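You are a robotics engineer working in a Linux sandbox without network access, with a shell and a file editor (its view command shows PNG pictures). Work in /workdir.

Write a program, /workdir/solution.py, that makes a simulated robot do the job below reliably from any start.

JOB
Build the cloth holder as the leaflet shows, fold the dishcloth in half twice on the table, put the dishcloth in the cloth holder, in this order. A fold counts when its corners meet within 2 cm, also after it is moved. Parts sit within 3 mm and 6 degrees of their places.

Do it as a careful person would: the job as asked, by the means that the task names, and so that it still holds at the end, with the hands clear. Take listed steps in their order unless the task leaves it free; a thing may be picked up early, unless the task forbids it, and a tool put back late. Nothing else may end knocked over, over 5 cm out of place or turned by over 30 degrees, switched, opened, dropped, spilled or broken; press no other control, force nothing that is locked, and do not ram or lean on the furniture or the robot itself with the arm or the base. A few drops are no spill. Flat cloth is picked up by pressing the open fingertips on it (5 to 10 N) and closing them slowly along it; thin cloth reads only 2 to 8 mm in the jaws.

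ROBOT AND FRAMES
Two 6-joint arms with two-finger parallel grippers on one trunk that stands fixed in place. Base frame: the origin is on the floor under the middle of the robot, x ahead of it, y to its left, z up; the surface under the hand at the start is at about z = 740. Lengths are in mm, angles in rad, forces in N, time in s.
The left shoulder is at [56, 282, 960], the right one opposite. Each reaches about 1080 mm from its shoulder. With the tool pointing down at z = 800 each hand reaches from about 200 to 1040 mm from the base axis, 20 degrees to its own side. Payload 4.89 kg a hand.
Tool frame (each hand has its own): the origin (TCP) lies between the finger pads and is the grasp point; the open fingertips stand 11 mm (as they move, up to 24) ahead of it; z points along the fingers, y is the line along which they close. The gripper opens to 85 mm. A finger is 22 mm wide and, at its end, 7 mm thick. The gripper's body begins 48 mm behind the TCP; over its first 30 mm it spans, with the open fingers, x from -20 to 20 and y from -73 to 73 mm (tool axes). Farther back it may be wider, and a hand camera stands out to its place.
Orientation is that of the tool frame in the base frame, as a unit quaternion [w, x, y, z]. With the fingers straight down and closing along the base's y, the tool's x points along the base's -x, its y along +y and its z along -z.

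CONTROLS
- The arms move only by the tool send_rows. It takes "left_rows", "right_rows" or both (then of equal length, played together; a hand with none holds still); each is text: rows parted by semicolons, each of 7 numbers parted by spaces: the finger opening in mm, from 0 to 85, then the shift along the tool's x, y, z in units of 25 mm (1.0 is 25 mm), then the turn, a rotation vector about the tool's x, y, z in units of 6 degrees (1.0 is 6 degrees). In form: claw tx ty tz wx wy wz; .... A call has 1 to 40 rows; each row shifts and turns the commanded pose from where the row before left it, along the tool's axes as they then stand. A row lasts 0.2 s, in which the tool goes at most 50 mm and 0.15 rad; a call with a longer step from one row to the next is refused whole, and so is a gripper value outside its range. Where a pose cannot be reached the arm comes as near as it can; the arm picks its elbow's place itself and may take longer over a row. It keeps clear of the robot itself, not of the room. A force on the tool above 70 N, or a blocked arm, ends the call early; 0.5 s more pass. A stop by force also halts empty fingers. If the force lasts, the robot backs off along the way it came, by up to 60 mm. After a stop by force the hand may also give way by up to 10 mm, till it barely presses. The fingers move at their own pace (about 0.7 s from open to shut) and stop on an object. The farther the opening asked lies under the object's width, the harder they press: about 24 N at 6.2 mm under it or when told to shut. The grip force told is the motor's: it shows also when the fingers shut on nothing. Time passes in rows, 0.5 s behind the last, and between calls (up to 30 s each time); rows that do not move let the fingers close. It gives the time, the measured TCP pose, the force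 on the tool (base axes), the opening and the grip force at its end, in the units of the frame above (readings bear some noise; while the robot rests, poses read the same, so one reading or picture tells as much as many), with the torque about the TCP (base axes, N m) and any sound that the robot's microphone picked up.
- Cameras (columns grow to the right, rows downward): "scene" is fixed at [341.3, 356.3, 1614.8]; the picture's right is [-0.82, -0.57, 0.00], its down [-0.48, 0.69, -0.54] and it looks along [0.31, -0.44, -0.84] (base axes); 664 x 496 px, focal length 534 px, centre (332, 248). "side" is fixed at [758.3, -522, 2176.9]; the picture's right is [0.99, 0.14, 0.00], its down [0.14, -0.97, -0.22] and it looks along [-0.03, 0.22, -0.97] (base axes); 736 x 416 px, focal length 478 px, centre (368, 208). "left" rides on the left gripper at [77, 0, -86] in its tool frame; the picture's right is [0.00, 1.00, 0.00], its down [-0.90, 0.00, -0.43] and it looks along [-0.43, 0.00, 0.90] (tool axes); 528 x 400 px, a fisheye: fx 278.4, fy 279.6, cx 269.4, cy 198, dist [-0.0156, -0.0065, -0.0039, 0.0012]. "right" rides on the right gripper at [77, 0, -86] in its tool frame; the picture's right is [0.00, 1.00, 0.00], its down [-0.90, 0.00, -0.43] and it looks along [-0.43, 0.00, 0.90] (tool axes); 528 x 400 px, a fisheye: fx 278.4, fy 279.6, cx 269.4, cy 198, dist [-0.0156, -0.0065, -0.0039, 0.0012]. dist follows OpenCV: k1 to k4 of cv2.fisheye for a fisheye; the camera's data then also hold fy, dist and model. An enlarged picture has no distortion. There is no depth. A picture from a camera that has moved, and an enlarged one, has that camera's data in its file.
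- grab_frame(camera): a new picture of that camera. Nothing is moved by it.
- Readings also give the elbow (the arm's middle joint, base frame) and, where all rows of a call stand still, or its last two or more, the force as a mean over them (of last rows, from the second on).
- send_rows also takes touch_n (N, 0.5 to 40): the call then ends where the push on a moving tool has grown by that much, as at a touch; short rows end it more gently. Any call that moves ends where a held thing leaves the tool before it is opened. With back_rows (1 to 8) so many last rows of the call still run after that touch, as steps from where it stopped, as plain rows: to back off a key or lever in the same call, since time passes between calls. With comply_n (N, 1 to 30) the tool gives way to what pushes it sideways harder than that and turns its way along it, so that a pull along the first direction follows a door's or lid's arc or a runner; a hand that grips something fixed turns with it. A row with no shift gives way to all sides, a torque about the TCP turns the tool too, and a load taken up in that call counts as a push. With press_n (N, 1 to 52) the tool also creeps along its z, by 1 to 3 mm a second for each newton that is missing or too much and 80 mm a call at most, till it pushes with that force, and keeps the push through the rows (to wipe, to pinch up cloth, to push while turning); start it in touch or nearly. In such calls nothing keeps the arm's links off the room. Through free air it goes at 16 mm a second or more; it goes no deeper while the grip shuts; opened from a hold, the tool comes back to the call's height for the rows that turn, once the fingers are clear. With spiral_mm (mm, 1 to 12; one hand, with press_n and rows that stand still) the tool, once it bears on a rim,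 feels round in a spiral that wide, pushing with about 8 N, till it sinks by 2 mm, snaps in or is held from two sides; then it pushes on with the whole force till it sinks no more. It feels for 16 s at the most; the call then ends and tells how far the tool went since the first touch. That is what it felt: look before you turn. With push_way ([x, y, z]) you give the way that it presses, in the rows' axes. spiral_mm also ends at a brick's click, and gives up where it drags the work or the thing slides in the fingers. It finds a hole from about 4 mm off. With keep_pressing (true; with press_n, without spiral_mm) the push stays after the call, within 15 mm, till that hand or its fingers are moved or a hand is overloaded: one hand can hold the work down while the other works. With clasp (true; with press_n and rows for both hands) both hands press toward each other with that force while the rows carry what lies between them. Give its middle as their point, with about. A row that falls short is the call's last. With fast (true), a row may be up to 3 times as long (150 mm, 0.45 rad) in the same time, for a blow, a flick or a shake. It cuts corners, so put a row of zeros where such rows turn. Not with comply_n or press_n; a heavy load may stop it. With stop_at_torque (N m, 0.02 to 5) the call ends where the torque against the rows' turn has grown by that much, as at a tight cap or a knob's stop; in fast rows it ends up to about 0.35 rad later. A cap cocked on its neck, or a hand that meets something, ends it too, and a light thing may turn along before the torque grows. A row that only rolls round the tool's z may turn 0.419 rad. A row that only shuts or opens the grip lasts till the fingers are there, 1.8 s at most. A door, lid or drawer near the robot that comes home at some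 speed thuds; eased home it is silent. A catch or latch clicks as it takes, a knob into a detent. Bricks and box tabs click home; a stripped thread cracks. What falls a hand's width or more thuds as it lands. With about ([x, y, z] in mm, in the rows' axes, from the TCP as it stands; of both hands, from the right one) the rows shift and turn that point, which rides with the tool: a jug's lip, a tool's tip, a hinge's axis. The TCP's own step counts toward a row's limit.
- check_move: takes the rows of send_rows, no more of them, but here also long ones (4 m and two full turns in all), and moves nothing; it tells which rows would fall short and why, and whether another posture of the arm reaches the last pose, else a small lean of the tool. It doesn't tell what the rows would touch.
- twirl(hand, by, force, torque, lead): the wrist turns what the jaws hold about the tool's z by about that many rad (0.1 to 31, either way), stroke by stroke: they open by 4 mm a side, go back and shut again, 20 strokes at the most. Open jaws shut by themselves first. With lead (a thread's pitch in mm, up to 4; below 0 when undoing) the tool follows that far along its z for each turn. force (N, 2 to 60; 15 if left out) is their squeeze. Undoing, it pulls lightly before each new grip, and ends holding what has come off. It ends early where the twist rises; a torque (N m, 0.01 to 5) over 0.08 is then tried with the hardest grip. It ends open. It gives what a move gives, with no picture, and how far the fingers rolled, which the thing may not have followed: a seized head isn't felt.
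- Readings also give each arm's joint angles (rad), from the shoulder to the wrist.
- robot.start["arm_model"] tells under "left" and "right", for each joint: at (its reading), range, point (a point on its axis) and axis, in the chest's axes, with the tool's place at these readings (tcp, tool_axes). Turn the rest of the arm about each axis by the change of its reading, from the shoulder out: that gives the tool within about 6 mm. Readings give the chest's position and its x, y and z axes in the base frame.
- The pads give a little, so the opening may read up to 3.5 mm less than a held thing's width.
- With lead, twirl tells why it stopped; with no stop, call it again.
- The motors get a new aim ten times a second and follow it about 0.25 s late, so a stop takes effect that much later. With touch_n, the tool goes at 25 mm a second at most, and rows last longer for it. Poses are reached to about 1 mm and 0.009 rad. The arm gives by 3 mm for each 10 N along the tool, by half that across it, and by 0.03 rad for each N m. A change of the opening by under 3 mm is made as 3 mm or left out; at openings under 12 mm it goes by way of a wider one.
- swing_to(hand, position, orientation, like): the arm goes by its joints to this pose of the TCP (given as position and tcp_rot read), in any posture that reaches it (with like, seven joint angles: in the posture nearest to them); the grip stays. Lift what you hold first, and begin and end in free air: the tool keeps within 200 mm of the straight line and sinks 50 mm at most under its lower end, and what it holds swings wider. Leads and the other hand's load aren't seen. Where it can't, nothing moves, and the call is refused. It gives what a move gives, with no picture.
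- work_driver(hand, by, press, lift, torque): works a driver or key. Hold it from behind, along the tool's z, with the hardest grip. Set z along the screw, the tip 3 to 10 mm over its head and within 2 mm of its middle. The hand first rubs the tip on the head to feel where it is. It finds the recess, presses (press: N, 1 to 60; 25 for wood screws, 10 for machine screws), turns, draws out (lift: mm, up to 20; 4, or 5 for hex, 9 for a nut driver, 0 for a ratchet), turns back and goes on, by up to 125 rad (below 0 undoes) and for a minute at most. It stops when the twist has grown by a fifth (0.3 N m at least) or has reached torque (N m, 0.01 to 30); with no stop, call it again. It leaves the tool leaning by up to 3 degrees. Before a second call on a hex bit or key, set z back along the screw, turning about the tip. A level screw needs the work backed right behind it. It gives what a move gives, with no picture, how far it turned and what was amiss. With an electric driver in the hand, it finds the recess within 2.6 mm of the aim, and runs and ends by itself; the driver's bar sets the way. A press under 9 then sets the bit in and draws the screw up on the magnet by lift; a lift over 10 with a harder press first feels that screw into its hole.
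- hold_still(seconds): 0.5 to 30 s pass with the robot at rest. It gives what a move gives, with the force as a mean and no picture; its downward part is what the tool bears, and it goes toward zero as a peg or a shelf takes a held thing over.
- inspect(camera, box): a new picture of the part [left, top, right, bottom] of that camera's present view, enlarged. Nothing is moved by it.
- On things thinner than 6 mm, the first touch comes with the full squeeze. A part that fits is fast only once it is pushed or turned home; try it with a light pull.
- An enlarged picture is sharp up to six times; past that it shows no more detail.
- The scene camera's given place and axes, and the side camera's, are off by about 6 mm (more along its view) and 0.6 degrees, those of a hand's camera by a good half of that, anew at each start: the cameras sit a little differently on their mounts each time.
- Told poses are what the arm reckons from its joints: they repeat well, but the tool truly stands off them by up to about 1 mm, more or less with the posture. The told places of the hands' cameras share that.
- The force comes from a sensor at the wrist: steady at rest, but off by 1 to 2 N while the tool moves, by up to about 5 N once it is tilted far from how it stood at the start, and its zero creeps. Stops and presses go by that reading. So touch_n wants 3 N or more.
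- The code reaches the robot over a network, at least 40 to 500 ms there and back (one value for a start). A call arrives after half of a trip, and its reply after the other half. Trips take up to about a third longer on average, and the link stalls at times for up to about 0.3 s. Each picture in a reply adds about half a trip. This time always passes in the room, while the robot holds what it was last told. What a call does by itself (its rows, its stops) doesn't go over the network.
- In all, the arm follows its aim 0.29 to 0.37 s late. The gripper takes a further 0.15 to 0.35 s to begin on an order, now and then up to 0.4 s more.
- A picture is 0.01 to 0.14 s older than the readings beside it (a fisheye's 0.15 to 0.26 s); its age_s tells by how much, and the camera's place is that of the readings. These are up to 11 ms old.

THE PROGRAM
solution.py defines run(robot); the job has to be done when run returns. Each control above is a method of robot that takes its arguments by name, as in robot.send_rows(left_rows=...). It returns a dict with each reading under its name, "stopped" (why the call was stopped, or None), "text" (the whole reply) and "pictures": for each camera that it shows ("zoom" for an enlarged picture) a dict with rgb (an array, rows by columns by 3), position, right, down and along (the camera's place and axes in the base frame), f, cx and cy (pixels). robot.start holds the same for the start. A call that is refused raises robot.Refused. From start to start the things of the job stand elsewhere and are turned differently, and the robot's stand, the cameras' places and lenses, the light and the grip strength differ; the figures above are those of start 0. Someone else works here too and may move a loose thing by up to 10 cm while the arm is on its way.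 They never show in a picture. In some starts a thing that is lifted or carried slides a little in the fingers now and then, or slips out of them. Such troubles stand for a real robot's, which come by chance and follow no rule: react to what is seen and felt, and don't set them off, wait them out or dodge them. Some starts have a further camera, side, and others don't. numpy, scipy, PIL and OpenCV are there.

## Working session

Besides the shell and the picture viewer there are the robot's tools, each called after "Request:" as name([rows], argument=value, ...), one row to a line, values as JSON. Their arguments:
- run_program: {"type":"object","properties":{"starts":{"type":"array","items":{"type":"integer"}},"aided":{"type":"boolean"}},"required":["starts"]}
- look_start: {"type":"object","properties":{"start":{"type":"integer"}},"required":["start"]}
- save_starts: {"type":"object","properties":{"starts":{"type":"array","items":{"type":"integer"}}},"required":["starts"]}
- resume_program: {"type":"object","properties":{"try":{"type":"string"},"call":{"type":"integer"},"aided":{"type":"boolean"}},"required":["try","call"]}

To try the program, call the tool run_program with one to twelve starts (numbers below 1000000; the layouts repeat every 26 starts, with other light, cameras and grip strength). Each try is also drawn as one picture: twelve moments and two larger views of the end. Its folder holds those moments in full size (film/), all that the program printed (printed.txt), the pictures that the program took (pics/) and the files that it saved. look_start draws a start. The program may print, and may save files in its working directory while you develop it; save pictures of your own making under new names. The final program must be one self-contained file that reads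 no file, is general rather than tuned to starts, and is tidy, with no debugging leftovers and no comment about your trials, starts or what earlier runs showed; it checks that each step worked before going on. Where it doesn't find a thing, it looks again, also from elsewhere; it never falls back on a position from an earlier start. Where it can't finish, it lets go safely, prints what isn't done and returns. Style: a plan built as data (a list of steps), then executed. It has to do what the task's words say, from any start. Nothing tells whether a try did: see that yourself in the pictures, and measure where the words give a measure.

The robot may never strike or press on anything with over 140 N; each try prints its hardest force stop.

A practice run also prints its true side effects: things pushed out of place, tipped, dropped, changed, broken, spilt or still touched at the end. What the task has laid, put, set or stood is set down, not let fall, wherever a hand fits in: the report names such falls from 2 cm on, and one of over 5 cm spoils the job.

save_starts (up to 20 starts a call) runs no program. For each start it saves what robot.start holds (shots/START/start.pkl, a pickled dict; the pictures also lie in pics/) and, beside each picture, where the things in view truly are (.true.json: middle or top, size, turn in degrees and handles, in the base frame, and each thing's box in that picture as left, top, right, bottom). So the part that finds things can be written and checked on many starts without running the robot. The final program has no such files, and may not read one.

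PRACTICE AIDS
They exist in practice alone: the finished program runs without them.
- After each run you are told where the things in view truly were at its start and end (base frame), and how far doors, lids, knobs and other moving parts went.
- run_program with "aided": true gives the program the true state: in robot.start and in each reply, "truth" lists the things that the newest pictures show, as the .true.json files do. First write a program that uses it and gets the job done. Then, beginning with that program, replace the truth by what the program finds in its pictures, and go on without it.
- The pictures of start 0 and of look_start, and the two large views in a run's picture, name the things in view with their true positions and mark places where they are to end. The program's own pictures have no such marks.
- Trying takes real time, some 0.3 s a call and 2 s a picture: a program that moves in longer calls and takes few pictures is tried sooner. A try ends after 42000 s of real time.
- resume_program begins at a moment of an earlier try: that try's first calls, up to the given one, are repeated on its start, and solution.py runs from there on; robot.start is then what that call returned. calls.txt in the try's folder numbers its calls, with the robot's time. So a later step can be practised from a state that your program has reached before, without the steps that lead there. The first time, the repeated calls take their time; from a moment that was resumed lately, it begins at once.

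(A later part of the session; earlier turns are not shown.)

```bash
cd /workdir/dev; cat src/a_core.py src/z_plan.py; cat mk.sh; cat cl.py
```

```text
"""Builds the cloth holder, folds the dishcloth in half twice and lays it in the holder.

Everything is found with the two hand cameras. Lengths are in mm and angles in rad, in the base frame.
"""
import cv2
import numpy as np
from scipy import ndimage
from scipy.optimize import least_squares
from scipy.spatial.transform import Rotation

HANDS = ('left', 'right')
UP = np.array([0.0, 0.0, 1.0])
TABLE = 740.0
TRAVEL = TABLE + 150        # TCP height at which an empty hand clears the parts
WRIST_TO_TCP = 242.0
WRIST_REACH = 892.0         # safe distance of the wrist from the arm's first joint
FINGER_LINE = 0.06          # slope of the camera ray below which the fingers hide the view
SIGHT = 0.12                # angle from the tool's z to the middle of the free view


class Trouble(Exception):
    """A step went wrong; another attempt may mend it."""


# ---------------------------------------------------------------- geometry

def turn(rotvec):
    return Rotation.from_rotvec(rotvec).as_matrix()


def heading(angle):
    return np.array([np.cos(angle), np.sin(angle), 0.0])


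def bearing(vector):
    return np.arctan2(vector[1], vector[0])


def unit(vector):
    return vector / np.linalg.norm(vector, axis=-1, keepdims=True)


def at_height(point, z):
    return np.array([point[0], point[1], z])


def flat_distance(a, b):
    return np.hypot(a[0] - b[0], a[1] - b[1])


def wrap(angle, period=2 * np.pi):
    return (angle + period / 2) % period - period / 2


def pointing_down(yaw=0.0, lean=0.0, toward=0.0):
    """Tool axes with the fingers down, turned by yaw, their tips then leant toward a bearing."""
    return turn(lean * heading(toward - np.pi / 2)) @ turn(yaw * UP) @ np.diag([-1.0, 1.0, -1.0])


def tip_ahead(opening):
    """How far the fingertips stand ahead of the TCP."""
    return np.interp(opening, [0, 14, 36, 50, 70, 85], [24, 23.6, 21, 18.5, 15, 11])


def by_tips(tips, axes, opening=0):
    """The pose of the TCP that puts the fingertips at a place."""
    return tips - tip_ahead(opening) * axes[:, 2], axes


# ---------------------------------------------------------------- pictures

class View:
    """A picture with its camera; mount is the shift and turn by which the camera sits off its told pose."""

    def __init__(self, picture, mount, white=128):
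        self.lens = picture
        self.rgb = np.float32(np.asarray(picture['rgb']) / white * 128)
        self.told = np.array(picture['position'], float)
        self.axes = np.column_stack([picture['right'], picture['down'], picture['along']])
        self.mount = mount

    @property
    def eye(self):
        return self.told + self.axes @ self.mount[:3]

    def local(self, points, mount=None):
        mount = self.mount if mount is None else mount
        return ((points - self.told) @ self.axes - mount[:3]) @ turn(mount[3:])

    def in_line(self, point, others):
        """Tells whether the line of sight through a point passes close by one of some others."""
        return any(np.linalg.norm(np.cross(unit(point - self.eye), other - self.eye)) < 25 for other in others)

    def pixels(self, local):
        x, y, z = np.moveaxis(local, -1, 0)
        lens = self.lens
        if lens.get('model') == 'fisheye':
            radius = np.hypot(x, y) + 1e-9
            angle = np.minimum(np.arctan2(radius, z), 1.5)
            scale = angle * np.polyval([*lens['dist'][::-1], 1], angle ** 2) / radius
        else:
            scale = 1 / np.maximum(z, 1e-3)
        return lens['cx'] + lens['f'] * x * scale, lens['cy'] + lens.get('fy', lens['f']) * y * scale

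    def sample(self, points, past_fingers=False):
        """The colours at a grid of points in the room, and which of these points are in free view."""
        local = self.local(points)
        u, v = self.pixels(local)
        height, width = self.rgb.shape[:2]
        seen = (u > 1) & (u < width - 2) & (v > 1) & (v < height - 2)
        seen &= local[..., 2] > 0.55 * np.linalg.norm(local, axis=-1)
        if not past_fingers:
            seen &= local[..., 1] < FINGER_LINE * local[..., 2]
        return cv2.remap(self.rgb, np.float32(u - 0.5), np.float32(v - 0.5), cv2.INTER_LINEAR), seen


# ---------------------------------------------------------------- the robot

class Arms:
    """Moves the hands through poses of the base frame and takes pictures with their cameras."""

    def __init__(self, robot):
        self.robot = robot
        self.reading = robot.start
        self.claw = {hand: 85.0 for hand in HANDS}
        self.pinning = None
        self.mount = {hand: np.zeros(6) for hand in HANDS}
        self.white = {hand: 128 for hand in HANDS}
        self.first_view, self.camera, self.shoulder = {}, {}, {}
        for hand in HANDS:
            view = self.first_view[hand] = View(robot.start['pictures'][hand], self.mount[hand])
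            position, axes = self.pose(hand)
            self.camera[hand] = axes.T @ (view.told - position), axes.T @ view.axes
            self.shoulder[hand] = np.add(robot.start['chest position'], robot.start['arm_model'][hand]['point'][0])

    def pose(self, hand):
        w, x, y, z = self.reading[hand + '_tcp_rot']
        return np.array(self.reading[hand + '_position'], float), Rotation.from_quat([x, y, z, w]).as_matrix()

    def position(self, hand):
        return self.pose(hand)[0]

    def width(self, hand):
        return self.reading[hand + '_width']

    def force(self, hand):
        return np.array(self.reading[hand + '_wrist_force'])

    def slack(self, hand, position, axes):
        """How much reach the arm has to spare at a pose."""
        return WRIST_REACH - np.linalg.norm(position - WRIST_TO_TCP * axes[:, 2] - self.shoulder[hand])

    def rows(self, hand, track):
        position, axes = self.pose(hand)
        rows = []
        for next_position, next_axes, claw in track:
            shift = axes.T @ (next_position - position) / 25
            twist = Rotation.from_matrix(axes.T @ next_axes).as_rotvec() / np.radians(6)
            rows.append(' '.join('%.5f' % value for value in (claw, *shift, *twist)))
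            position, axes = next_position, next_axes
        return ';'.join(rows)

    def play(self, tracks, **options):
        """Plays (position, axes, opening) rows for one hand or both; tells whether they ran unstopped."""
        for first in range(0, max(map(len, tracks.values())), 40):
            parts = {hand: track[first:first + 40] for hand, track in tracks.items()}
            rows = {hand + '_rows': self.rows(hand, part) for hand, part in parts.items()}
            self.reading = self.robot.send_rows(**rows, **options)
            self.claw.update({hand: part[-1][2] for hand, part in parts.items()})
            if self.reading['stopped']:
                return False
        return True

    def tracks(self, ways, step, claw=None):
        """Rows that lead each hand straight from one (position, axes) of its way to the next."""
        here = {hand: self.pose(hand) for hand in ways}
        tracks = {hand: [] for hand in ways}
        for goals in zip(*ways.values()):
            legs = {hand: (goal[0] - here[hand][0], Rotation.from_matrix(here[hand][1].T @ goal[1]).as_rotvec())
                    for hand, goal in zip(ways, goals)}
            count = 1 + int(max(max(np.linalg.norm(shift) / step, np.linalg.norm(twist) / 0.14)
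                                for shift, twist in legs.values()))
            for hand, (shift, twist) in legs.items():
                opening = self.claw[hand] if claw is None else claw
                tracks[hand] += [(here[hand][0] + t * shift, here[hand][1] @ turn(t * twist), opening)
                                 for t in np.arange(1, count + 1) / count]
            here = dict(zip(ways, goals))
        return tracks

    def follow(self, ways, step=45, claw=None):
        """Leads the hands along their ways through free air and makes sure that they arrive."""
        for _ in range(2):
            if not self.play(self.tracks(ways, step, claw)):
                raise Trouble('a move was %s' % self.reading['stopped'])
            miss = max(np.linalg.norm(self.position(hand) - way[-1][0]) for hand, way in ways.items())
            if miss < 4:
                return
            if miss > 20:
                break
            ways = {hand: way[-1:] for hand, way in ways.items()}
        raise Trouble('a hand did not reach its place')

    def move(self, hand, position, axes=None, **options):
        self.follow({hand: [(position, self.pose(hand)[1] if axes is None else axes)]}, **options)

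    def way_over(self, hand, position, axes, height=TRAVEL):
        """A way that rises to a height, crosses and sinks; the wrist turns by way of its rest position."""
        here, here_axes = self.pose(hand)
        start = at_height(here, max(here[2], height))
        end = at_height(position, max(position[2], height))
        yaws = [wrap(bearing(a[:, 1] + np.cross(a[:, 0], UP)) - np.pi / 2) for a in (here_axes, axes)]
        if abs(yaws[1] - yaws[0]) > 2.5:
            halfway = pointing_down(np.mean(yaws))
        else:
            halfway = here_axes @ turn(Rotation.from_matrix(here_axes.T @ axes).as_rotvec() / 2)
        return [(start, here_axes), ((start + end) / 2, halfway), (end, axes), (position, axes)]

    def park(self, *hands):
        """Takes hands out to their own sides, clear of the work and of the other arm."""
        places = {hand: self.shoulder[hand] * (1, 1.65, 1) + (370, 0, 0) for hand in hands}
        ways = {hand: self.way_over(hand, place, pointing_down()) for hand, place in places.items()
                if flat_distance(self.position(hand), place) > 30}
        if ways:
            self.follow(ways)

    def travel(self, hand, position, axes, height=TRAVEL, **options):
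        """Takes one hand over the table to a pose, after the other has made room if it is in the way."""
        other = HANDS[hand == 'left']
        outward = np.sign(self.shoulder[other][1])
        if (self.position(other)[1] - position[1]) * outward < 330 and other != self.pinning:
            self.park(other)
        self.follow({hand: self.way_over(hand, position, axes, height)}, **options)

    def lower(self, hand, goal, axes=None, force=5, step=3):
        """Feels its way down to a position; tells whether it came to bear on something."""
        way = {hand: [(goal, self.pose(hand)[1] if axes is None else axes)]}
        unloaded = self.force(hand)
        for _ in range(3):
            arrived = self.play(self.tracks(way, step), touch_n=force)
            bearing_on = np.linalg.norm(self.force(hand) - unloaded) > (3 if arrived else 1.5)
            if arrived or bearing_on:
                return bearing_on
        return True

    def rise(self, hand):
        """Lifts an open hand off whatever it bears on; if the arm gets no farther, the hand turns upright."""
        position, axes = self.pose(hand)
        for goal_axes in (axes, axes, turn(np.cross(UP, axes[:, 2])) @ axes):
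            if self.position(hand)[2] < TRAVEL - 5:
                self.play(self.tracks({hand: [(at_height(position, TRAVEL), goal_axes)]}, 20))

    def grip(self, hands, openings, **options):
        return self.play({hand: [(*self.pose(hand), opening) for opening in openings] for hand in hands}, **options)

    def snap(self, hand, target=None, radius=None):
        """The whole picture of a hand's camera, or an enlarged one of a target."""
        if target is None:
            return View(self.robot.grab_frame(camera=hand)['pictures'][hand], self.mount[hand], self.white[hand])
        position, axes = self.pose(hand)
        place, camera_axes = self.camera[hand]
        whole = self.first_view[hand]
        local = ((target - position) @ axes - place) @ camera_axes
        size = np.array(whole.rgb.shape[1::-1])
        middle = np.clip(whole.pixels(local), 20, size - 20)
        half = whole.lens['f'] * np.arctan(radius / np.linalg.norm(local))
        box = [int(value) for value in (*np.maximum(middle - half, 0), *np.minimum(middle + half, size))]
        return View(self.robot.inspect(camera=hand, box=box)['pictures']['zoom'], self.mount[hand], self.white[hand])

    def viewpoint(self, hand, target, distance, yaw=0.0, slant=0.0):
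        """A pose that puts the target in the middle of the free view, as steep as the arm's reach allows."""
        sight = np.array([-np.sin(SIGHT), 0, np.cos(SIGHT)])
        outward = bearing(target - self.shoulder[hand])
        for lean in np.arange(0, 0.9, 0.05):
            axes = turn(lean * heading(outward - np.pi / 2)) @ pointing_down(yaw, slant, yaw)
            position = target - axes @ (self.camera[hand][0] + distance * sight)
            if self.slack(hand, position, axes) > 10:
                break
        return position, axes

    def look(self, hand, target, radius, distance, yaw=0.0, slant=0.0):
        self.travel(hand, *self.viewpoint(hand, target, distance, yaw, slant))
        return self.snap(hand, target, radius) if radius else self.snap(hand)


# ---------------------------------------------------------------- the plan

def stand_clear(bench):
    bench.arms.park(*HANDS)


PLAN = [
    ('find the things', survey),
    ('slide the base clear of the dishcloth', make_room),
    ('calibrate the left camera', calibrate, 'left'),
    ('calibrate the right camera', calibrate, 'right'),
    ('set the back left post', fit_post, (1, 1)),
    ('set the front left post', fit_post, (-1, 1)),
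    ('set the back right post', fit_post, (1, -1)),
    ('set the front right post', fit_post, (-1, -1)),
    ('put on the left rail', fit_rail, (0, 1)),
    ('put on the right rail', fit_rail, (0, -1)),
    ('put on the back rail', fit_rail, (1, 0)),
    ('fold the dishcloth in half', first_fold),
    ('turn its end to the front', turn_cloth, np.pi / 2),
    ('fold it in half again', second_fold),
    ('turn its corners to the front right', turn_cloth, -3 * np.pi / 4),
    ('lay it into the holder', stow_cloth),
    ('take the hands clear', stand_clear),
]
ATTEMPTS = 10


def let_go(bench):
    """Sets down whatever a hand still holds, opens it and lifts it clear."""
    arms = bench.arms
    bench.posts, bench.rails = [], []
    for hand in HANDS:
        if arms.claw[hand] == 0:
            bench.lost.insert(0, arms.position(hand))
            if arms.width(hand) > 1.5:
                arms.lower(hand, at_height(arms.position(hand), TABLE + 25), step=5)
            arms.grip([hand], [40])
        arms.rise(hand)
    unpin_cloth(bench)


def carry_out(bench, name, action, *arguments):
    for _ in range(ATTEMPTS):
        try:
            action(bench, *arguments)
            return True
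        except (Trouble, ValueError, bench.arms.robot.Refused) as trouble:
            print('%s: %s' % (name, trouble))
        try:
            let_go(bench)
        except (Trouble, ValueError, bench.arms.robot.Refused) as trouble:
            print('letting go: %s' % trouble)
    return False


def run(robot):
    bench = Bench(robot)
    for index, step in enumerate(PLAN):
        if not carry_out(bench, *step):
            print('Not done: ' + '; '.join(name for name, *_ in PLAN[index:]))
            return
#!/bin/sh
cd /workdir
if [ "$1" = final ]; then cat dev/src/*.py > solution.py; else cat dev/src/*.py dev/tap.py dev/hook.py "$@" > solution.py; fi
python3 -m pyflakes solution.py 2>/dev/null; python3 -c "compile(open('solution.py').read(),'s','exec')"; wc -l solution.py
from lg import *
def own(e):
    t=true(e,'dishcloth'); return np.array(t[0]['own_corners']) if t else None
def fmt(C): return ' '.join('(%d,%d,%d)'%tuple(c-(0,0,740)) for c in np.round(C))
if __name__=='__main__':
  for run in sys.argv[1:]:
    L=load(run); print('==',run); last=None; C=None
    for e in L:
        if e['name']=='note':
            if e['tag']=='cloth' and e['data']['corners'] is not None and on: print('     seen',fmt(e['data']['corners']))
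            continue
        on=e['tag'].startswith(('fold','lay','end','turn')); r=e['reply']; C=own(e)
        if not on: last=C; continue
        hs=[h for h in('left','right') if h+'_rows' in e['args']]
        if C is not None and (last is None or np.abs(C-last).max()>1.5) or (r.get('stopped') and 'as much' not in r['stopped']):
            print(e['n'],' '.join('%s(%d,%d,%d)w%.1f'%(h[0],*(np.array(r[h+'_position'])-(0,0,740)),r[h+'_width']) for h in hs),'|',fmt(C) if C is not None else '',r.get('stopped') if 'as much' not in (r.get('stopped') or 'as much') else '')
            last=C
```

```bash
cd /workdir/dev; cat src/c_bench.py; python cl.py 067_start1020; cat ../runs/067_start1020/printed.txt | tail -40
```

```text
# ---------------------------------------------------------------- what is known of the table

class Bench:
    """The robot together with what it has last seen of the things on the table."""

    def __init__(self, robot):
        self.arms = Arms(robot)
        self.edge = None        # x of the table's front edge
        self.cloth = None       # the cloth's top layer
        self.folds = 0
        self.board = None       # the middle of the board that the parts come on
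        self.base = None
        self.home = None        # where the base is to stand
        self.posts = []         # loose standing posts
        self.rails = []         # loose rails
        self.filled = set()     # the sockets that have got their posts
        self.railed = set()     # the sides that have got their rails
        self.lost = []          # where to look for missing parts, the likeliest place first

    def nearer_hand(self, point):
        return min(HANDS, key=lambda hand: flat_distance(self.arms.shoulder[hand], point))

    def reaches(self, hand, point):
        return self.arms.slack(hand, at_height(point, TABLE + 130), pointing_down()) > 0

    def taker(self, point):
        """The hand that is to take something at a point: the left one if it reaches there."""
        for hand in HANDS:
            if self.reaches(hand, point):
                return hand
        raise Trouble('a part is out of reach')

    def socket(self, corner):
        return self.base.at(SOCKET * corner[0], SOCKET * corner[1])

    def search(self, finder, first_places, distance, name):
        """Looks at the likeliest places and then all over the work area until the finder finds something."""
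        sweep = [at_height((self.edge + x, self.cloth.middle[1] + y), TABLE)
                 for x in (130, 300) for y in (-250, 0, 250, -500, 500)]
        for place in [place for place in first_places if place is not None] + sweep:
            place = at_height(place, BOARD)
            view = self.arms.look(self.nearer_hand(place), place, 0.48 * distance, distance)
            found = finder(view, place)
            if found:
                return found
        raise Trouble('no %s was found' % name)


def survey(bench):
    """Finds the cloth, the table's edge, the holder's base and the board from high above."""
    arms = bench.arms
    seen_at = spot_cloth(arms.first_view.values())
    for x, y in ((650, 0), (850, 0), (500, 0), (650, -200), (650, 200), (750, 0)):
        middle = np.array([x, y, CLOTH_TOP]) if seen_at is None else seen_at
        arms.follow({hand: arms.way_over(hand, *arms.viewpoint(hand, middle + (0, aside, 0), 560), TABLE + 320)
                     for hand, aside in zip(HANDS, (170, -280))})
        pictures = {hand: arms.snap(hand).lens for hand in HANDS}
        seen_at = spot_cloth([View(pictures[hand], arms.mount[hand]) for hand in HANDS])
        if seen_at is not None and flat_distance(seen_at, middle) < 30:
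            break
    else:
        raise Trouble('the dishcloth was not found')
    arms.white = {hand: table_white(View(pictures[hand], arms.mount[hand])) for hand in HANDS}
    views = [View(pictures[hand], arms.mount[hand], arms.white[hand]) for hand in HANDS]
    bench.cloth = find_cloth(views[:1], seen_at, 260)
    bench.edge = find_table_edge(views, seen_at)
    if bench.cloth is None or bench.edge is None:
        raise Trouble('the outline of the dishcloth or the edge of the table was not seen')
    bench.board, bench.home = spot_board(views, bench.edge), base_goal(bench)
    bench.base = find_base(views[:1], seen_at + (0, 250, 0), (350, 400)) or find_base(views, seen_at, (350, 800))
    if bench.base is None:
        bench.base = bench.search(lambda view, place: find_base([view], place, 350), [], 500, 'base')


def locate_base(bench):
    """Looks at the base from above, searches for it if it is gone, and returns the view."""
    for _ in range(3):
        expected = bench.base.position
        view = bench.arms.look('left', expected, 190, 380)
        bench.base = (find_base([view], expected, 280) or
                      bench.search(lambda view, place: find_base([view], place, 350), [expected], 500, 'base'))
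        if flat_distance(bench.base.position, expected) < 45:
            return view
    raise Trouble('the base does not stay in view')


def calibrate(bench, hand):
    """Works out how a hand's camera really sits, from three views of the base."""
    if hand == 'left':
        locate_base(bench)
    base = base_part(bench.base.position, bench.base.yaw)
    views = [bench.arms.look(hand, base.position, 170, distance, yaw, slant)
             for distance, yaw, slant in ((260, -1.3, 0.15), (360, 0, 0), (260, 1.3, 0.15))]
    fit([base], views, (8, 5, 3, 2), bench.arms.mount[hand])
    if base.support < 0.45:
        bench.arms.mount[hand][:] = 0
        make_room(bench)
        raise Trouble('the views of the base do not agree')


# ---------------------------------------------------------------- making room

RELAY = (-1, -1)            # the socket that both hands reach
FOLDING_ROOM = 50.0         # between the cloth and the holder
NEAREST_HOME = 610.0        # the least x of the holder at which a slanting hand can back out of it


def base_goal(bench):
    """Where the base is square to the table, clear of the cloth and within reach of both hands."""
    cloth_side = np.percentile(bench.cloth.outline[:, 1], 90) + HEM
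    return base_part((max(bench.edge + BASE_HALF + 35, NEAREST_HOME), cloth_side + FOLDING_ROOM + BASE_HALF), 0)


def base_gap(bench, points):
    """How far points are from the base; below zero where they lie over it."""
    return np.abs(((points - bench.base.position) @ bench.base.axes)[..., :2]).max(axis=-1) - BASE_HALF


def pin_cloth(bench):
    """Holds the cloth down with the right hand beside the place where it touches the base, if it does."""
    arms, cloth = bench.arms, bench.cloth
    touching = cloth.outline[base_gap(bench, cloth.outline) < HEM + 12]
    if arms.pinning or not len(touching):
        return
    spots = np.linspace(touching.mean(axis=0), 2 * cloth.middle - touching.mean(axis=0), 60)
    spot = spots[np.argmax(np.minimum(base_gap(bench, spots), 62))]
    arms.travel('right', at_height(spot, TABLE + 45), pointing_down(np.pi / 2), claw=85)
    arms.lower('right', at_height(spot, TABLE + 5))
    if arms.position('right')[2] > FLOOR + tip_ahead(85) - 3:
        raise Trouble('something lies where the dishcloth is to be held')
    arms.grip(['right'], [85] * 4, press_n=25, keep_pressing=True)
    arms.pinning = 'right'


def unpin_cloth(bench):
    if bench.arms.pinning:
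        bench.arms.pinning = None
        bench.arms.rise('right')
        locate_cloth(bench)


def work_loose(bench, unloaded):
    """Rocks the held base until the pinned cloth no longer pulls at it."""
    arms = bench.arms
    position, axes = arms.pose('left')
    for _ in range(10):
        pull = unloaded[1] - arms.force('left')[1]
        if pull > 6:
            position[1] += 6 if pull < 15 else 3
            rocking = [(position + shift, axes) for shift in ((20, 0, 0), (-25, 0, 0), (20, 0, 0), (-5, 4, 0))]
            arms.play(arms.tracks({'left': rocking}, 20))
    arms.grip(['left'], [52])
    unpin_cloth(bench)


def drag_base(bench, corner, goal):
    """Takes the base by a socket and slides it toward a pose."""
    arms, yaw = bench.arms, wrap(bench.base.yaw, np.pi / 2)
    swing = np.clip(wrap(goal.yaw - bench.base.yaw), -0.8, 0.8)
    start = bench.socket(corner) + 26.5 * UP
    end = goal.at(SOCKET * corner[0], SOCKET * corner[1], 26.5)
    arms.travel('left', start + 65 * UP, pointing_down(yaw), claw=52)
    if arms.lower('left', start, step=5):
        raise Trouble('something is in the way at the socket')
    unloaded = arms.force('left')
    arms.grip(['left'], [35, 0])
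    if abs(arms.width('left') - 22) < 4 and arms.play(arms.tracks({'left': [(end, pointing_down(yaw + swing))]}, 8)):
        bench.base = goal
        if arms.pinning and unloaded[1] - arms.force('left')[1] > 8:
            return work_loose(bench, unloaded)
    arms.grip(['left'], [52])


def slide_base(bench, goal, tolerance=14):
    for _ in range(8):
        locate_base(bench)
        shifts = {corner: flat_distance(goal.at(SOCKET * corner[0], SOCKET * corner[1]), bench.socket(corner))
                  for corner in CORNERS}
        if max(shifts.values()) < tolerance:
            return unpin_cloth(bench)
        pin_cloth(bench)
        free = [corner for corner in CORNERS if bench.reaches('left', bench.socket(corner))
                and not (bench.arms.pinning and bench.socket(corner)[1] < bench.base.position[1] + 20)]
        if not free:
            raise Trouble('no socket is free to take the base by')
        drag_base(bench, max(free, key=shifts.get), goal)
    raise Trouble('the base does not come to its place')


def make_room(bench):
    """Slides the base to its place; if the cloth hangs on to it, the base is pulled farther aside first."""
    slide_base(bench, bench.home)
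    if base_gap(bench, bench.cloth.outline).min() < HEM + 8:
        slide_base(bench, base_part(bench.home.at(0, 30), 0))
        raise Trouble('the dishcloth hung on to the base')


def locate_cloth(bench):
    """Looks from above at the cloth's top layer and at the table's edge before it."""
    middle, level, distance = bench.cloth.middle, CLOTH_LEVELS[bench.folds], (440, 440, 300)[bench.folds]
    for extra in (0, 100, 100, 100):
        view = bench.arms.look('right', at_height(middle, level), 0.48 * (distance + extra), distance + extra)
        sheet = find_cloth([view], at_height(middle, level), 280)
        if sheet:
            bench.cloth = sheet
            edge = find_table_edge([view], np.array([bench.edge + 25, sheet.middle[1], TABLE]))
            if edge is not None and abs(edge - bench.edge) < 15:
                bench.edge = edge
            return
        middle, = bench.search(lambda view, place: [spot for spot in [spot_cloth([view])] if spot is not None],
                               [middle], 560, 'dishcloth')
    raise Trouble('the outline of the dishcloth was not seen')
== 067_start1020
     seen (492,67,5) (497,-210,5) (804,-224,5) (800,74,5)
246 r(493,-90,20)w70.5 | (452,49,3) (467,-231,5) (771,-230,3) (756,72,3) 
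247 r(624,-91,354)w69.9 | (452,51,3) (467,-232,5) (771,-230,3) (755,71,3) 
     seen (450,52,5) (466,-234,5) (775,-231,5) (759,75,5)
252 r(494,-91,19)w70.5 | (447,50,3) (459,-236,5) (763,-232,3) (750,68,3) 
     seen (445,51,5) (458,-239,5) (767,-233,5) (753,71,5)
256 r(477,-215,28)w20.0 | (447,51,3) (459,-236,3) (763,-232,3) (750,68,3) 
258 r(480,-249,27)w20.0 | (431,27,3) (463,-270,3) (764,-238,3) (733,61,3) 
259 r(629,-86,353)w20.0 | (431,27,3) (465,-270,5) (764,-238,3) (733,61,3) 
     seen (429,27,5) (463,-274,5) (769,-239,5) (736,64,5)
264 r(493,-100,19)w71.3 | (437,36,3) (456,-251,5) (760,-240,3) (736,61,3) 
265 r(626,-82,353)w70.5 | (437,39,3) (456,-252,5) (760,-240,3) (736,61,3) 
     seen (435,39,5) (456,-254,5) (764,-242,5) (740,65,5)
270 r(493,-100,19)w71.3 | (438,38,3) (456,-248,5) (759,-240,3) (737,61,3) 
271 r(626,-88,352)w70.5 | (438,40,3) (456,-250,5) (759,-240,3) (737,61,3) 
     seen (436,40,5) (455,-253,5) (763,-241,5) (740,64,5)
274 r(475,-230,28)w20.0 | (438,40,3) (456,-250,3) (760,-240,3) (737,61,3) 
276 r(474,-262,27)w20.3 | (420,15,1) (457,-279,3) (757,-247,3) (722,53,3) 
     seen (418,15,5) (455,-282,5) (761,-249,5) (725,56,5)
282 r(493,-100,19)w70.8 | (435,33,3) (451,-251,5) (752,-249,3) (732,52,3) 
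283 r(492,-100,148)w70.5 | (435,35,3) (450,-254,5) (752,-249,3) (732,52,3) 
     seen (432,36,5) (449,-257,5) (756,-250,5) (735,56,5)
287 r(469,-234,28)w20.3 | (435,35,3) (451,-254,3) (752,-249,3) (732,52,3) 
289 r(466,-267,27)w20.3 | (416,9,-3) (449,-287,3) (743,-259,3) (718,43,3) 
290 r(618,-105,353)w20.3 | (416,10,-4) (445,-282,5) (744,-258,3) (718,43,3) 
     seen (415,9,5) (443,-288,5) (748,-259,5) (721,46,5)
295 r(493,-100,19)w70.8 | (423,18,0) (442,-242,5) (741,-259,3) (722,43,3) 
296 r(622,-85,354)w70.5 | (423,21,1) (440,-251,5) (741,-259,3) (722,43,3) 
     seen (420,21,5) (439,-254,5) (746,-261,5) (726,46,5)
301 r(493,-99,20)w70.8 | (425,16,-5) (442,-232,5) (740,-259,3) (722,43,3) 
302 r(624,-97,354)w70.5 | (423,18,-1) (441,-239,5) (741,-259,3) (722,43,3) 
     seen (420,19,5) (439,-241,5) (745,-260,5) (726,46,5)
307 r(492,-100,19)w70.8 | (426,9,-6) (444,-226,5) (741,-259,3) (722,43,3) 
308 r(623,-98,355)w70.5 | (425,12,-5) (442,-231,5) (741,-259,3) (722,43,3) 
     seen (417,15,5) (440,-234,5) (744,-260,5) (725,46,5)
313 r(492,-100,19)w71.3 | (428,4,-6) (445,-222,5) (741,-259,3) (722,43,3) 
314 r(624,-99,354)w70.5 | (425,9,-5) (443,-228,5) (741,-259,3) (722,43,3) 
     seen (417,10,5) (441,-229,5) (745,-261,5) (726,46,5)
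319 r(492,-100,19)w71.3 | (429,0,-5) (445,-218,5) (741,-259,3) (722,43,3) 
320 r(623,-100,355)w70.5 | (426,5,-5) (443,-225,5) (741,-259,3) (722,43,3) 
     seen (416,6,5) (442,-226,5) (745,-260,5) (726,47,5)
325 r(492,-99,19)w70.8 | (429,-1,-5) (446,-216,5) (741,-259,3) (722,43,3) 
326 r(493,-100,149)w70.5 | (426,4,-5) (444,-224,5) (741,-259,3) (722,43,3) 
     seen (417,5,5) (442,-225,5) (745,-261,5) (726,46,5)
332 r(493,-100,19)w70.8 | (429,-1,-5) (446,-214,5) (741,-259,3) (722,43,3) 
333 r(623,-100,355)w70.5 | (427,0,-5) (444,-220,5) (741,-259,3) (722,43,3) 
     seen (419,0,5) (443,-222,5) (745,-261,5) (726,46,5)
338 r(491,-99,19)w70.8 | (427,0,-5) (447,-211,5) (741,-259,3) (722,43,3) 
339 r(624,-98,354)w70.5 | (426,0,-1) (444,-218,5) (741,-259,3) (722,43,3) 
     seen (421,-1,5) (444,-219,5) (744,-260,5) (726,47,5)
344 r(492,-99,19)w70.8 | (426,0,0) (448,-208,5) (740,-259,3) (722,43,3) 
345 r(622,-100,354)w70.5 | (426,0,1) (445,-216,5) (741,-259,3) (722,43,3) 
     seen (422,0,5) (444,-217,5) (745,-261,5) (726,46,5)
350 r(492,-99,19)w70.8 | (426,0,1) (448,-207,5) (740,-259,3) (722,43,3) 
351 r(623,-99,353)w70.5 | (425,0,2) (445,-215,5) (741,-259,3) (722,43,3) 
     seen (422,0,5) (445,-215,5) (745,-261,5) (726,46,5)
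356 r(492,-99,19)w70.8 | (426,0,2) (448,-208,5) (741,-259,3) (722,43,3) 
357 r(622,-99,354)w70.5 | (425,0,2) (445,-216,5) (741,-259,3) (722,43,3) 
     seen (422,0,5) (444,-216,5) (744,-260,5) (726,46,5)
362 r(492,-99,19)w70.8 | (425,0,2) (448,-207,5) (740,-259,3) (722,43,3) 
363 r(623,-100,353)w70.5 | (425,0,2) (445,-216,5) (741,-259,3) (722,43,3) 
     seen (422,0,5) (444,-216,5) (744,-261,5) (725,46,5)
368 r(492,-99,19)w70.8 | (425,0,2) (448,-208,5) (741,-259,3) (722,43,3) 
369 r(492,-100,148)w70.5 | (425,0,2) (445,-216,5) (741,-259,3) (722,43,3) 
     seen (422,0,5) (444,-217,5) (744,-261,5) (725,46,5)
375 r(492,-100,19)w70.8 | (425,0,3) (447,-209,5) (741,-259,3) (722,43,3) 
376 r(621,-101,354)w70.5 | (425,0,3) (445,-216,5) (741,-259,3) (722,43,3) 
     seen (421,0,5) (444,-217,5) (744,-261,5) (726,46,5)
381 r(492,-100,19)w70.8 | (425,0,3) (448,-209,5) (741,-259,3) (722,43,3) 
382 r(623,-100,354)w70.5 | (425,0,3) (445,-216,5) (741,-259,3) (722,43,3) 
     seen (422,0,5) (444,-216,5) (744,-261,5) (726,46,5)
387 r(492,-99,19)w70.8 | (425,0,3) (448,-209,5) (741,-259,3) (722,43,3) 
388 r(623,-100,353)w70.5 | (425,1,3) (445,-217,5) (741,-259,3) (722,43,3) 
     seen (422,0,5) (444,-217,5) (744,-260,5) (725,47,5)
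391 r(478,-104,19)w70.8 | (425,1,3) (445,-215,5) (741,-259,3) (722,43,3) 
393 r(493,-99,19)w70.8 | (425,0,3) (448,-207,5) (740,-259,3) (722,43,3) 
394 r(621,-101,353)w70.5 | (425,1,3) (445,-215,5) (741,-259,3) (722,43,3) 
     seen (422,0,5) (444,-216,5) (744,-261,5) (725,46,5)
399 r(493,-99,19)w70.8 | (425,0,3) (448,-208,5) (741,-259,3) (722,43,3) 
400 r(620,-100,355)w70.5 | (425,1,3) (445,-216,5) (741,-259,3) (722,43,3) 
     seen (422,1,5) (444,-217,5) (745,-261,5) (726,46,5)
405 r(492,-99,18)w71.3 | (425,1,3) (447,-210,5) (740,-259,3) (722,43,3) 
406 r(624,-102,353)w70.5 | (425,1,3) (445,-216,5) (741,-259,3) (722,43,3) 
     seen (422,1,5) (444,-216,5) (745,-261,5) (725,46,5)
412 r(492,-99,19)w71.3 | (425,1,4) (448,-207,5) (740,-259,3) (722,43,3) 
413 r(492,-99,148)w70.5 | (425,1,3) (445,-215,5) (741,-259,3) (722,43,3) 
     seen (421,0,5) (444,-216,5) (744,-261,5) (725,46,5)
419 r(492,-100,19)w70.8 | (425,1,3) (448,-208,5) (741,-259,3) (722,43,3) 
420 r(622,-101,355)w70.5 | (425,1,3) (445,-216,5) (741,-259,3) (722,43,3) 
     seen (422,1,5) (444,-217,5) (744,-260,5) (725,46,5)
425 r(492,-99,19)w70.8 | (425,1,3) (448,-208,5) (741,-259,3) (722,43,3) 
426 r(622,-99,354)w70.5 | (425,1,3) (445,-216,5) (741,-259,3) (722,43,3) 
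     seen (421,1,5) (444,-217,5) (744,-260,5) (725,46,5)
431 r(492,-100,19)w70.8 | (425,1,4) (448,-208,5) (741,-259,3) (722,43,3) 
432 r(623,-99,353)w70.5 | (425,1,3) (445,-216,5) (741,-259,3) (722,43,3) 
     seen (422,1,5) (444,-216,5) (744,-261,5) (726,46,5)
437 r(492,-99,19)w70.8 | (425,1,4) (448,-208,5) (741,-259,3) (722,43,3) 
438 r(621,-103,353)w70.5 | (425,1,3) (445,-216,5) (741,-259,3) (722,43,3) 
     seen (422,1,5) (445,-216,5) (745,-260,5) (726,46,5)
444 r(492,-99,19)w71.3 | (425,1,4) (447,-210,5) (741,-259,3) (722,43,3) 
445 r(623,-102,353)w70.5 | (425,1,3) (445,-217,5) (741,-259,3) (722,43,3) 
     seen (421,1,5) (444,-217,5) (744,-261,5) (725,46,5)
450 r(492,-100,19)w70.8 | (425,1,4) (448,-210,5) (741,-259,3) (722,43,3) 
451 r(622,-100,354)w70.5 | (425,1,3) (445,-217,5) (741,-259,3) (722,43,3) 
     seen (422,1,5) (444,-218,5) (744,-260,5) (725,46,5)
456 r(493,-100,19)w70.8 | (425,1,4) (447,-211,5) (740,-259,3) (722,43,3) 
457 r(494,-100,148)w70.5 | (425,1,3) (444,-218,5) (740,-259,3) (722,43,3) 
     seen (422,1,5) (444,-218,5) (744,-260,5) (726,46,5)
461 r(479,-103,19)w70.8 | (425,1,3) (445,-216,5) (740,-259,3) (722,43,3) 
463 r(492,-99,19)w71.3 | (425,1,4) (447,-210,5) (740,-259,3) (722,43,3) 
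464 r(624,-100,353)w70.5 | (425,1,3) (445,-216,5) (740,-259,3) (722,43,3) 
     seen (421,1,5) (444,-216,5) (744,-261,5) (725,46,5)
469 r(492,-99,19)w70.8 | (425,1,5) (448,-208,5) (740,-259,3) (722,43,3) 
470 r(622,-102,354)w70.5 | (425,1,3) (445,-216,5) (740,-259,3) (722,43,3) 
     seen (422,1,5) (444,-217,5) (744,-260,5) (726,47,5)
475 r(492,-98,19)w71.3 | (425,1,6) (448,-207,5) (740,-259,3) (722,43,3) 
476 r(623,-103,353)w70.5 | (425,1,3) (445,-215,5) (740,-259,3) (722,43,3) 
     seen (422,2,5) (444,-215,5) (745,-261,5) (726,46,5)
482 r(492,-100,19)w70.8 | (425,1,5) (448,-207,5) (740,-259,3) (722,43,3) 
483 r(622,-100,354)w70.5 | (425,1,3) (445,-215,5) (740,-259,3) (722,43,3) 
     seen (421,1,5) (444,-216,5) (744,-261,5) (725,46,5)
488 r(491,-99,19)w70.8 | (425,1,4) (447,-210,5) (740,-259,3) (722,43,3) 
489 r(622,-103,354)w70.5 | (425,1,3) (445,-216,5) (740,-259,3) (722,43,3) 
     seen (421,1,5) (444,-217,5) (744,-260,5) (725,46,5)
494 r(492,-99,19)w70.8 | (425,1,4) (447,-208,5) (740,-259,3) (722,43,3) 
495 r(622,-102,354)w70.5 | (425,1,3) (445,-215,5) (740,-259,3) (722,43,3) 
     seen (421,2,5) (444,-216,5) (744,-261,5) (726,46,5)
500 r(492,-99,19)w70.5 | (425,1,4) (447,-209,5) (740,-259,3) (722,43,3) 
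501 r(492,-100,148)w70.5 | (425,1,3) (445,-216,5) (740,-259,3) (722,43,3) 
     seen (422,2,5) (444,-217,5) (745,-261,5) (726,46,5)
507 r(493,-99,19)w70.8 | (425,1,5) (447,-209,5) (740,-259,3) (722,43,3) 
508 r(623,-102,353)w70.5 | (424,1,3) (445,-216,5) (740,-259,3) (722,43,3) 
     seen (421,1,5) (444,-217,5) (744,-261,5) (725,46,5)
513 r(493,-99,19)w70.8 | (425,1,6) (448,-209,5) (740,-259,3) (722,43,3) 
514 r(623,-101,353)w70.5 | (424,1,3) (445,-216,5) (740,-259,3) (722,43,3) 
     seen (422,2,5) (444,-217,5) (744,-260,5) (726,47,5)
519 r(493,-99,19)w70.8 | (425,1,5) (448,-209,5) (740,-259,3) (722,43,3) 
520 r(623,-100,354)w70.5 | (424,1,3) (445,-217,5) (740,-259,3) (722,43,3) 
     seen (421,2,5) (444,-217,5) (745,-261,5) (726,46,5)
525 r(492,-99,19)w70.8 | (425,1,5) (448,-208,5) (740,-259,3) (722,43,3) 
526 r(624,-100,353)w70.5 | (424,1,3) (445,-215,5) (740,-259,3) (722,43,3) 
     seen (421,2,5) (444,-216,5) (744,-260,5) (726,46,5)
531 r(492,-99,19)w70.8 | (425,1,5) (447,-209,5) (740,-259,3) (722,43,3) 
532 r(621,-102,354)w70.5 | (424,1,3) (445,-216,5) (740,-259,3) (722,43,3) 
     seen (421,2,5) (444,-217,5) (745,-261,5) (726,47,5)
537 r(493,-99,19)w70.5 | (425,1,6) (448,-209,5) (740,-259,3) (722,43,3) 
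538 r(622,-101,354)w69.9 | (424,1,3) (445,-216,5) (740,-259,3) (722,43,3) 
     seen (421,2,5) (444,-217,5) (744,-261,5) (726,47,5)
543 r(492,-99,19)w70.8 | (425,1,6) (447,-209,5) (740,-259,3) (722,43,3) 
544 r(492,-100,148)w70.5 | (424,1,4) (445,-216,5) (740,-259,3) (722,43,3) 
     seen (421,2,5) (444,-217,5) (745,-261,5) (726,46,5)
550 r(492,-100,19)w70.8 | (424,1,5) (448,-208,5) (740,-259,3) (722,43,3) 
551 r(622,-101,354)w69.9 | (424,1,3) (445,-216,5) (740,-259,3) (722,43,3) 
     seen (421,2,5) (444,-217,5) (744,-260,5) (726,47,5)
556 r(492,-99,18)w70.8 | (425,1,6) (448,-208,5) (740,-259,3) (722,43,3) 
557 r(622,-103,354)w70.5 | (424,1,3) (445,-217,5) (740,-259,3) (722,43,3) 
     seen (421,2,5) (444,-217,5) (744,-260,5) (726,46,5)
563 r(492,-99,19)w70.8 | (425,1,6) (447,-209,5) (740,-259,3) (722,43,3) 
564 r(623,-102,354)w70.5 | (424,1,3) (445,-216,5) (740,-259,3) (722,43,3) 
     seen (420,2,5) (444,-217,5) (745,-261,5) (725,46,5)
569 r(492,-99,18)w70.8 | (425,1,6) (448,-208,5) (740,-259,3) (722,43,3) 
570 r(622,-100,354)w70.5 | (424,1,3) (445,-216,5) (740,-259,3) (722,43,3) 
     seen (421,2,5) (444,-217,5) (744,-260,5) (725,46,5)
575 r(491,-99,19)w70.8 | (424,1,6) (447,-210,5) (740,-259,3) (722,43,3) 
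576 r(623,-100,354)w70.5 | (424,1,3) (445,-216,5) (740,-259,3) (722,43,3) 
     seen (421,1,5) (444,-217,5) (745,-261,5) (726,46,5)
581 r(492,-99,19)w70.8 | (425,1,6) (447,-209,5) (740,-259,3) (722,43,3) 
582 r(623,-101,354)w70.5 | (424,1,3) (445,-216,5) (740,-259,3) (722,43,3) 
     seen (421,2,5) (444,-217,5) (745,-261,5) (726,46,5)
587 r(492,-99,19)w70.8 | (425,1,6) (448,-208,5) (740,-259,3) (722,43,3) 
588 r(492,-100,148)w70.5 | (424,1,4) (445,-215,5) (740,-259,3) (722,43,3) 
     seen (421,2,5) (444,-216,5) (744,-261,5) (725,47,5)
594 r(492,-99,19)w70.5 | (425,1,6) (448,-208,5) (740,-259,3) (722,43,3) 
595 r(621,-102,354)w70.5 | (424,1,3) (445,-216,5) (740,-259,3) (722,43,3) 
     seen (421,2,5) (444,-216,5) (744,-260,5) (725,46,5)
600 r(492,-99,19)w70.5 | (425,1,6) (447,-209,5) (740,-259,3) (722,43,3) 
601 r(624,-100,353)w70.5 | (424,1,3) (445,-216,5) (740,-259,3) (722,43,3) 
     seen (421,2,5) (444,-216,5) (744,-261,5) (726,46,5)
606 r(492,-99,19)w70.8 | (424,1,6) (447,-209,5) (740,-259,3) (722,43,3) 
607 r(623,-102,354)w70.5 | (424,1,3) (445,-217,5) (740,-259,3) (722,43,3) 
     seen (421,2,5) (444,-217,5) (744,-261,5) (725,47,5)
612 r(492,-99,19)w70.8 | (425,1,6) (447,-209,5) (740,-259,3) (722,43,3) 
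613 r(622,-103,353)w70.5 | (424,1,3) (445,-216,5) (740,-259,3) (722,43,3) 
     seen (421,2,5) (444,-216,5) (744,-261,5) (725,47,5)
619 r(492,-99,18)w70.8 | (425,1,6) (447,-209,5) (740,-259,3) (722,43,3) 
620 r(622,-100,354)w70.5 | (424,1,3) (445,-216,5) (740,-259,3) (722,43,3) 
     seen (421,2,5) (444,-216,5) (744,-260,5) (726,46,5)
625 r(492,-99,19)w70.8 | (425,1,6) (447,-209,5) (740,-259,3) (722,43,3) 
626 r(622,-103,354)w70.5 | (424,1,4) (445,-216,5) (740,-259,3) (722,43,3) 
     seen (421,2,5) (444,-216,5) (744,-260,5) (725,46,5)
632 r(491,-99,19)w70.8 | (425,1,6) (448,-207,5) (740,-259,3) (722,43,3) 
633 r(493,-100,147)w70.5 | (424,1,4) (445,-215,5) (740,-259,3) (722,43,3) 
     seen (421,2,5) (444,-215,5) (744,-260,5) (726,46,5)
639 r(491,-100,18)w70.8 | (424,1,5) (447,-209,5) (740,-259,3) (722,43,3) 
640 r(623,-103,353)w70.5 | (424,1,4) (445,-216,5) (740,-259,3) (722,43,3) 
     seen (421,1,5) (444,-216,5) (745,-260,5) (725,46,5)
646 r(492,-99,19)w70.8 | (425,1,6) (448,-207,5) (740,-259,3) (722,43,3) 
647 r(621,-100,354)w70.5 | (424,1,3) (445,-215,5) (740,-259,3) (722,43,3) 
     seen (420,1,5) (444,-215,5) (744,-261,5) (725,46,5)
652 r(492,-99,19)w70.8 | (425,1,6) (448,-208,5) (740,-259,3) (722,43,3) 
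653 r(620,-101,354)w70.5 | (424,1,3) (445,-216,5) (740,-259,3) (722,43,3) 
     seen (421,2,5) (444,-217,5) (743,-260,5) (726,47,5)
658 r(492,-99,19)w70.8 | (424,1,6) (448,-208,5) (740,-259,3) (722,43,3) 
659 r(623,-102,353)w69.9 | (424,1,3) (445,-215,5) (740,-259,3) (722,43,3) 
     seen (421,2,5) (444,-216,5) (744,-261,5) (725,47,5)
665 r(492,-100,18)w70.8 | (424,1,5) (448,-208,5) (740,-259,3) (722,43,3) 
666 r(623,-102,354)w70.5 | (424,1,4) (445,-215,5) (740,-259,3) (722,43,3) 
     seen (421,1,5) (444,-216,5) (744,-261,5) (726,47,5)
671 r(493,-98,19)w70.8 | (425,1,6) (448,-207,5) (740,-259,3) (722,43,3) 
672 r(622,-103,354)w70.5 | (424,1,3) (445,-215,5) (740,-259,3) (722,43,3) 
     seen (421,1,5) (444,-216,5) (745,-260,5) (726,46,5)
678 r(492,-99,18)w70.8 | (425,1,6) (448,-208,5) (740,-259,3) (722,43,3) 
679 r(493,-100,147)w70.5 | (424,1,4) (445,-215,5) (740,-259,3) (722,43,3) 
fold the dishcloth in half: the dishcloth does not come to lie smooth in its place
fold the dishcloth in half: the dishcloth does not come to lie smooth in its place
fold the dishcloth in half: the dishcloth does not come to lie smooth in its place
fold the dishcloth in half: the dishcloth does not come to lie smooth in its place
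fold the dishcloth in half: the dishcloth does not come to lie smooth in its place
fold the dishcloth in half: the dishcloth does not come to lie smooth in its place
fold the dishcloth in half: the dishcloth does not come to lie smooth in its place
fold the dishcloth in half: the dishcloth does not come to lie smooth in its place
fold the dishcloth in half: the dishcloth does not come to lie smooth in its place
fold the dishcloth in half: the dishcloth does not come to lie smooth in its place
Not done: fold the dishcloth in half; turn its end to the front; fold it in half again; turn its corners to the front right; lay it into the holder; take the hands clear
wall 2819
```

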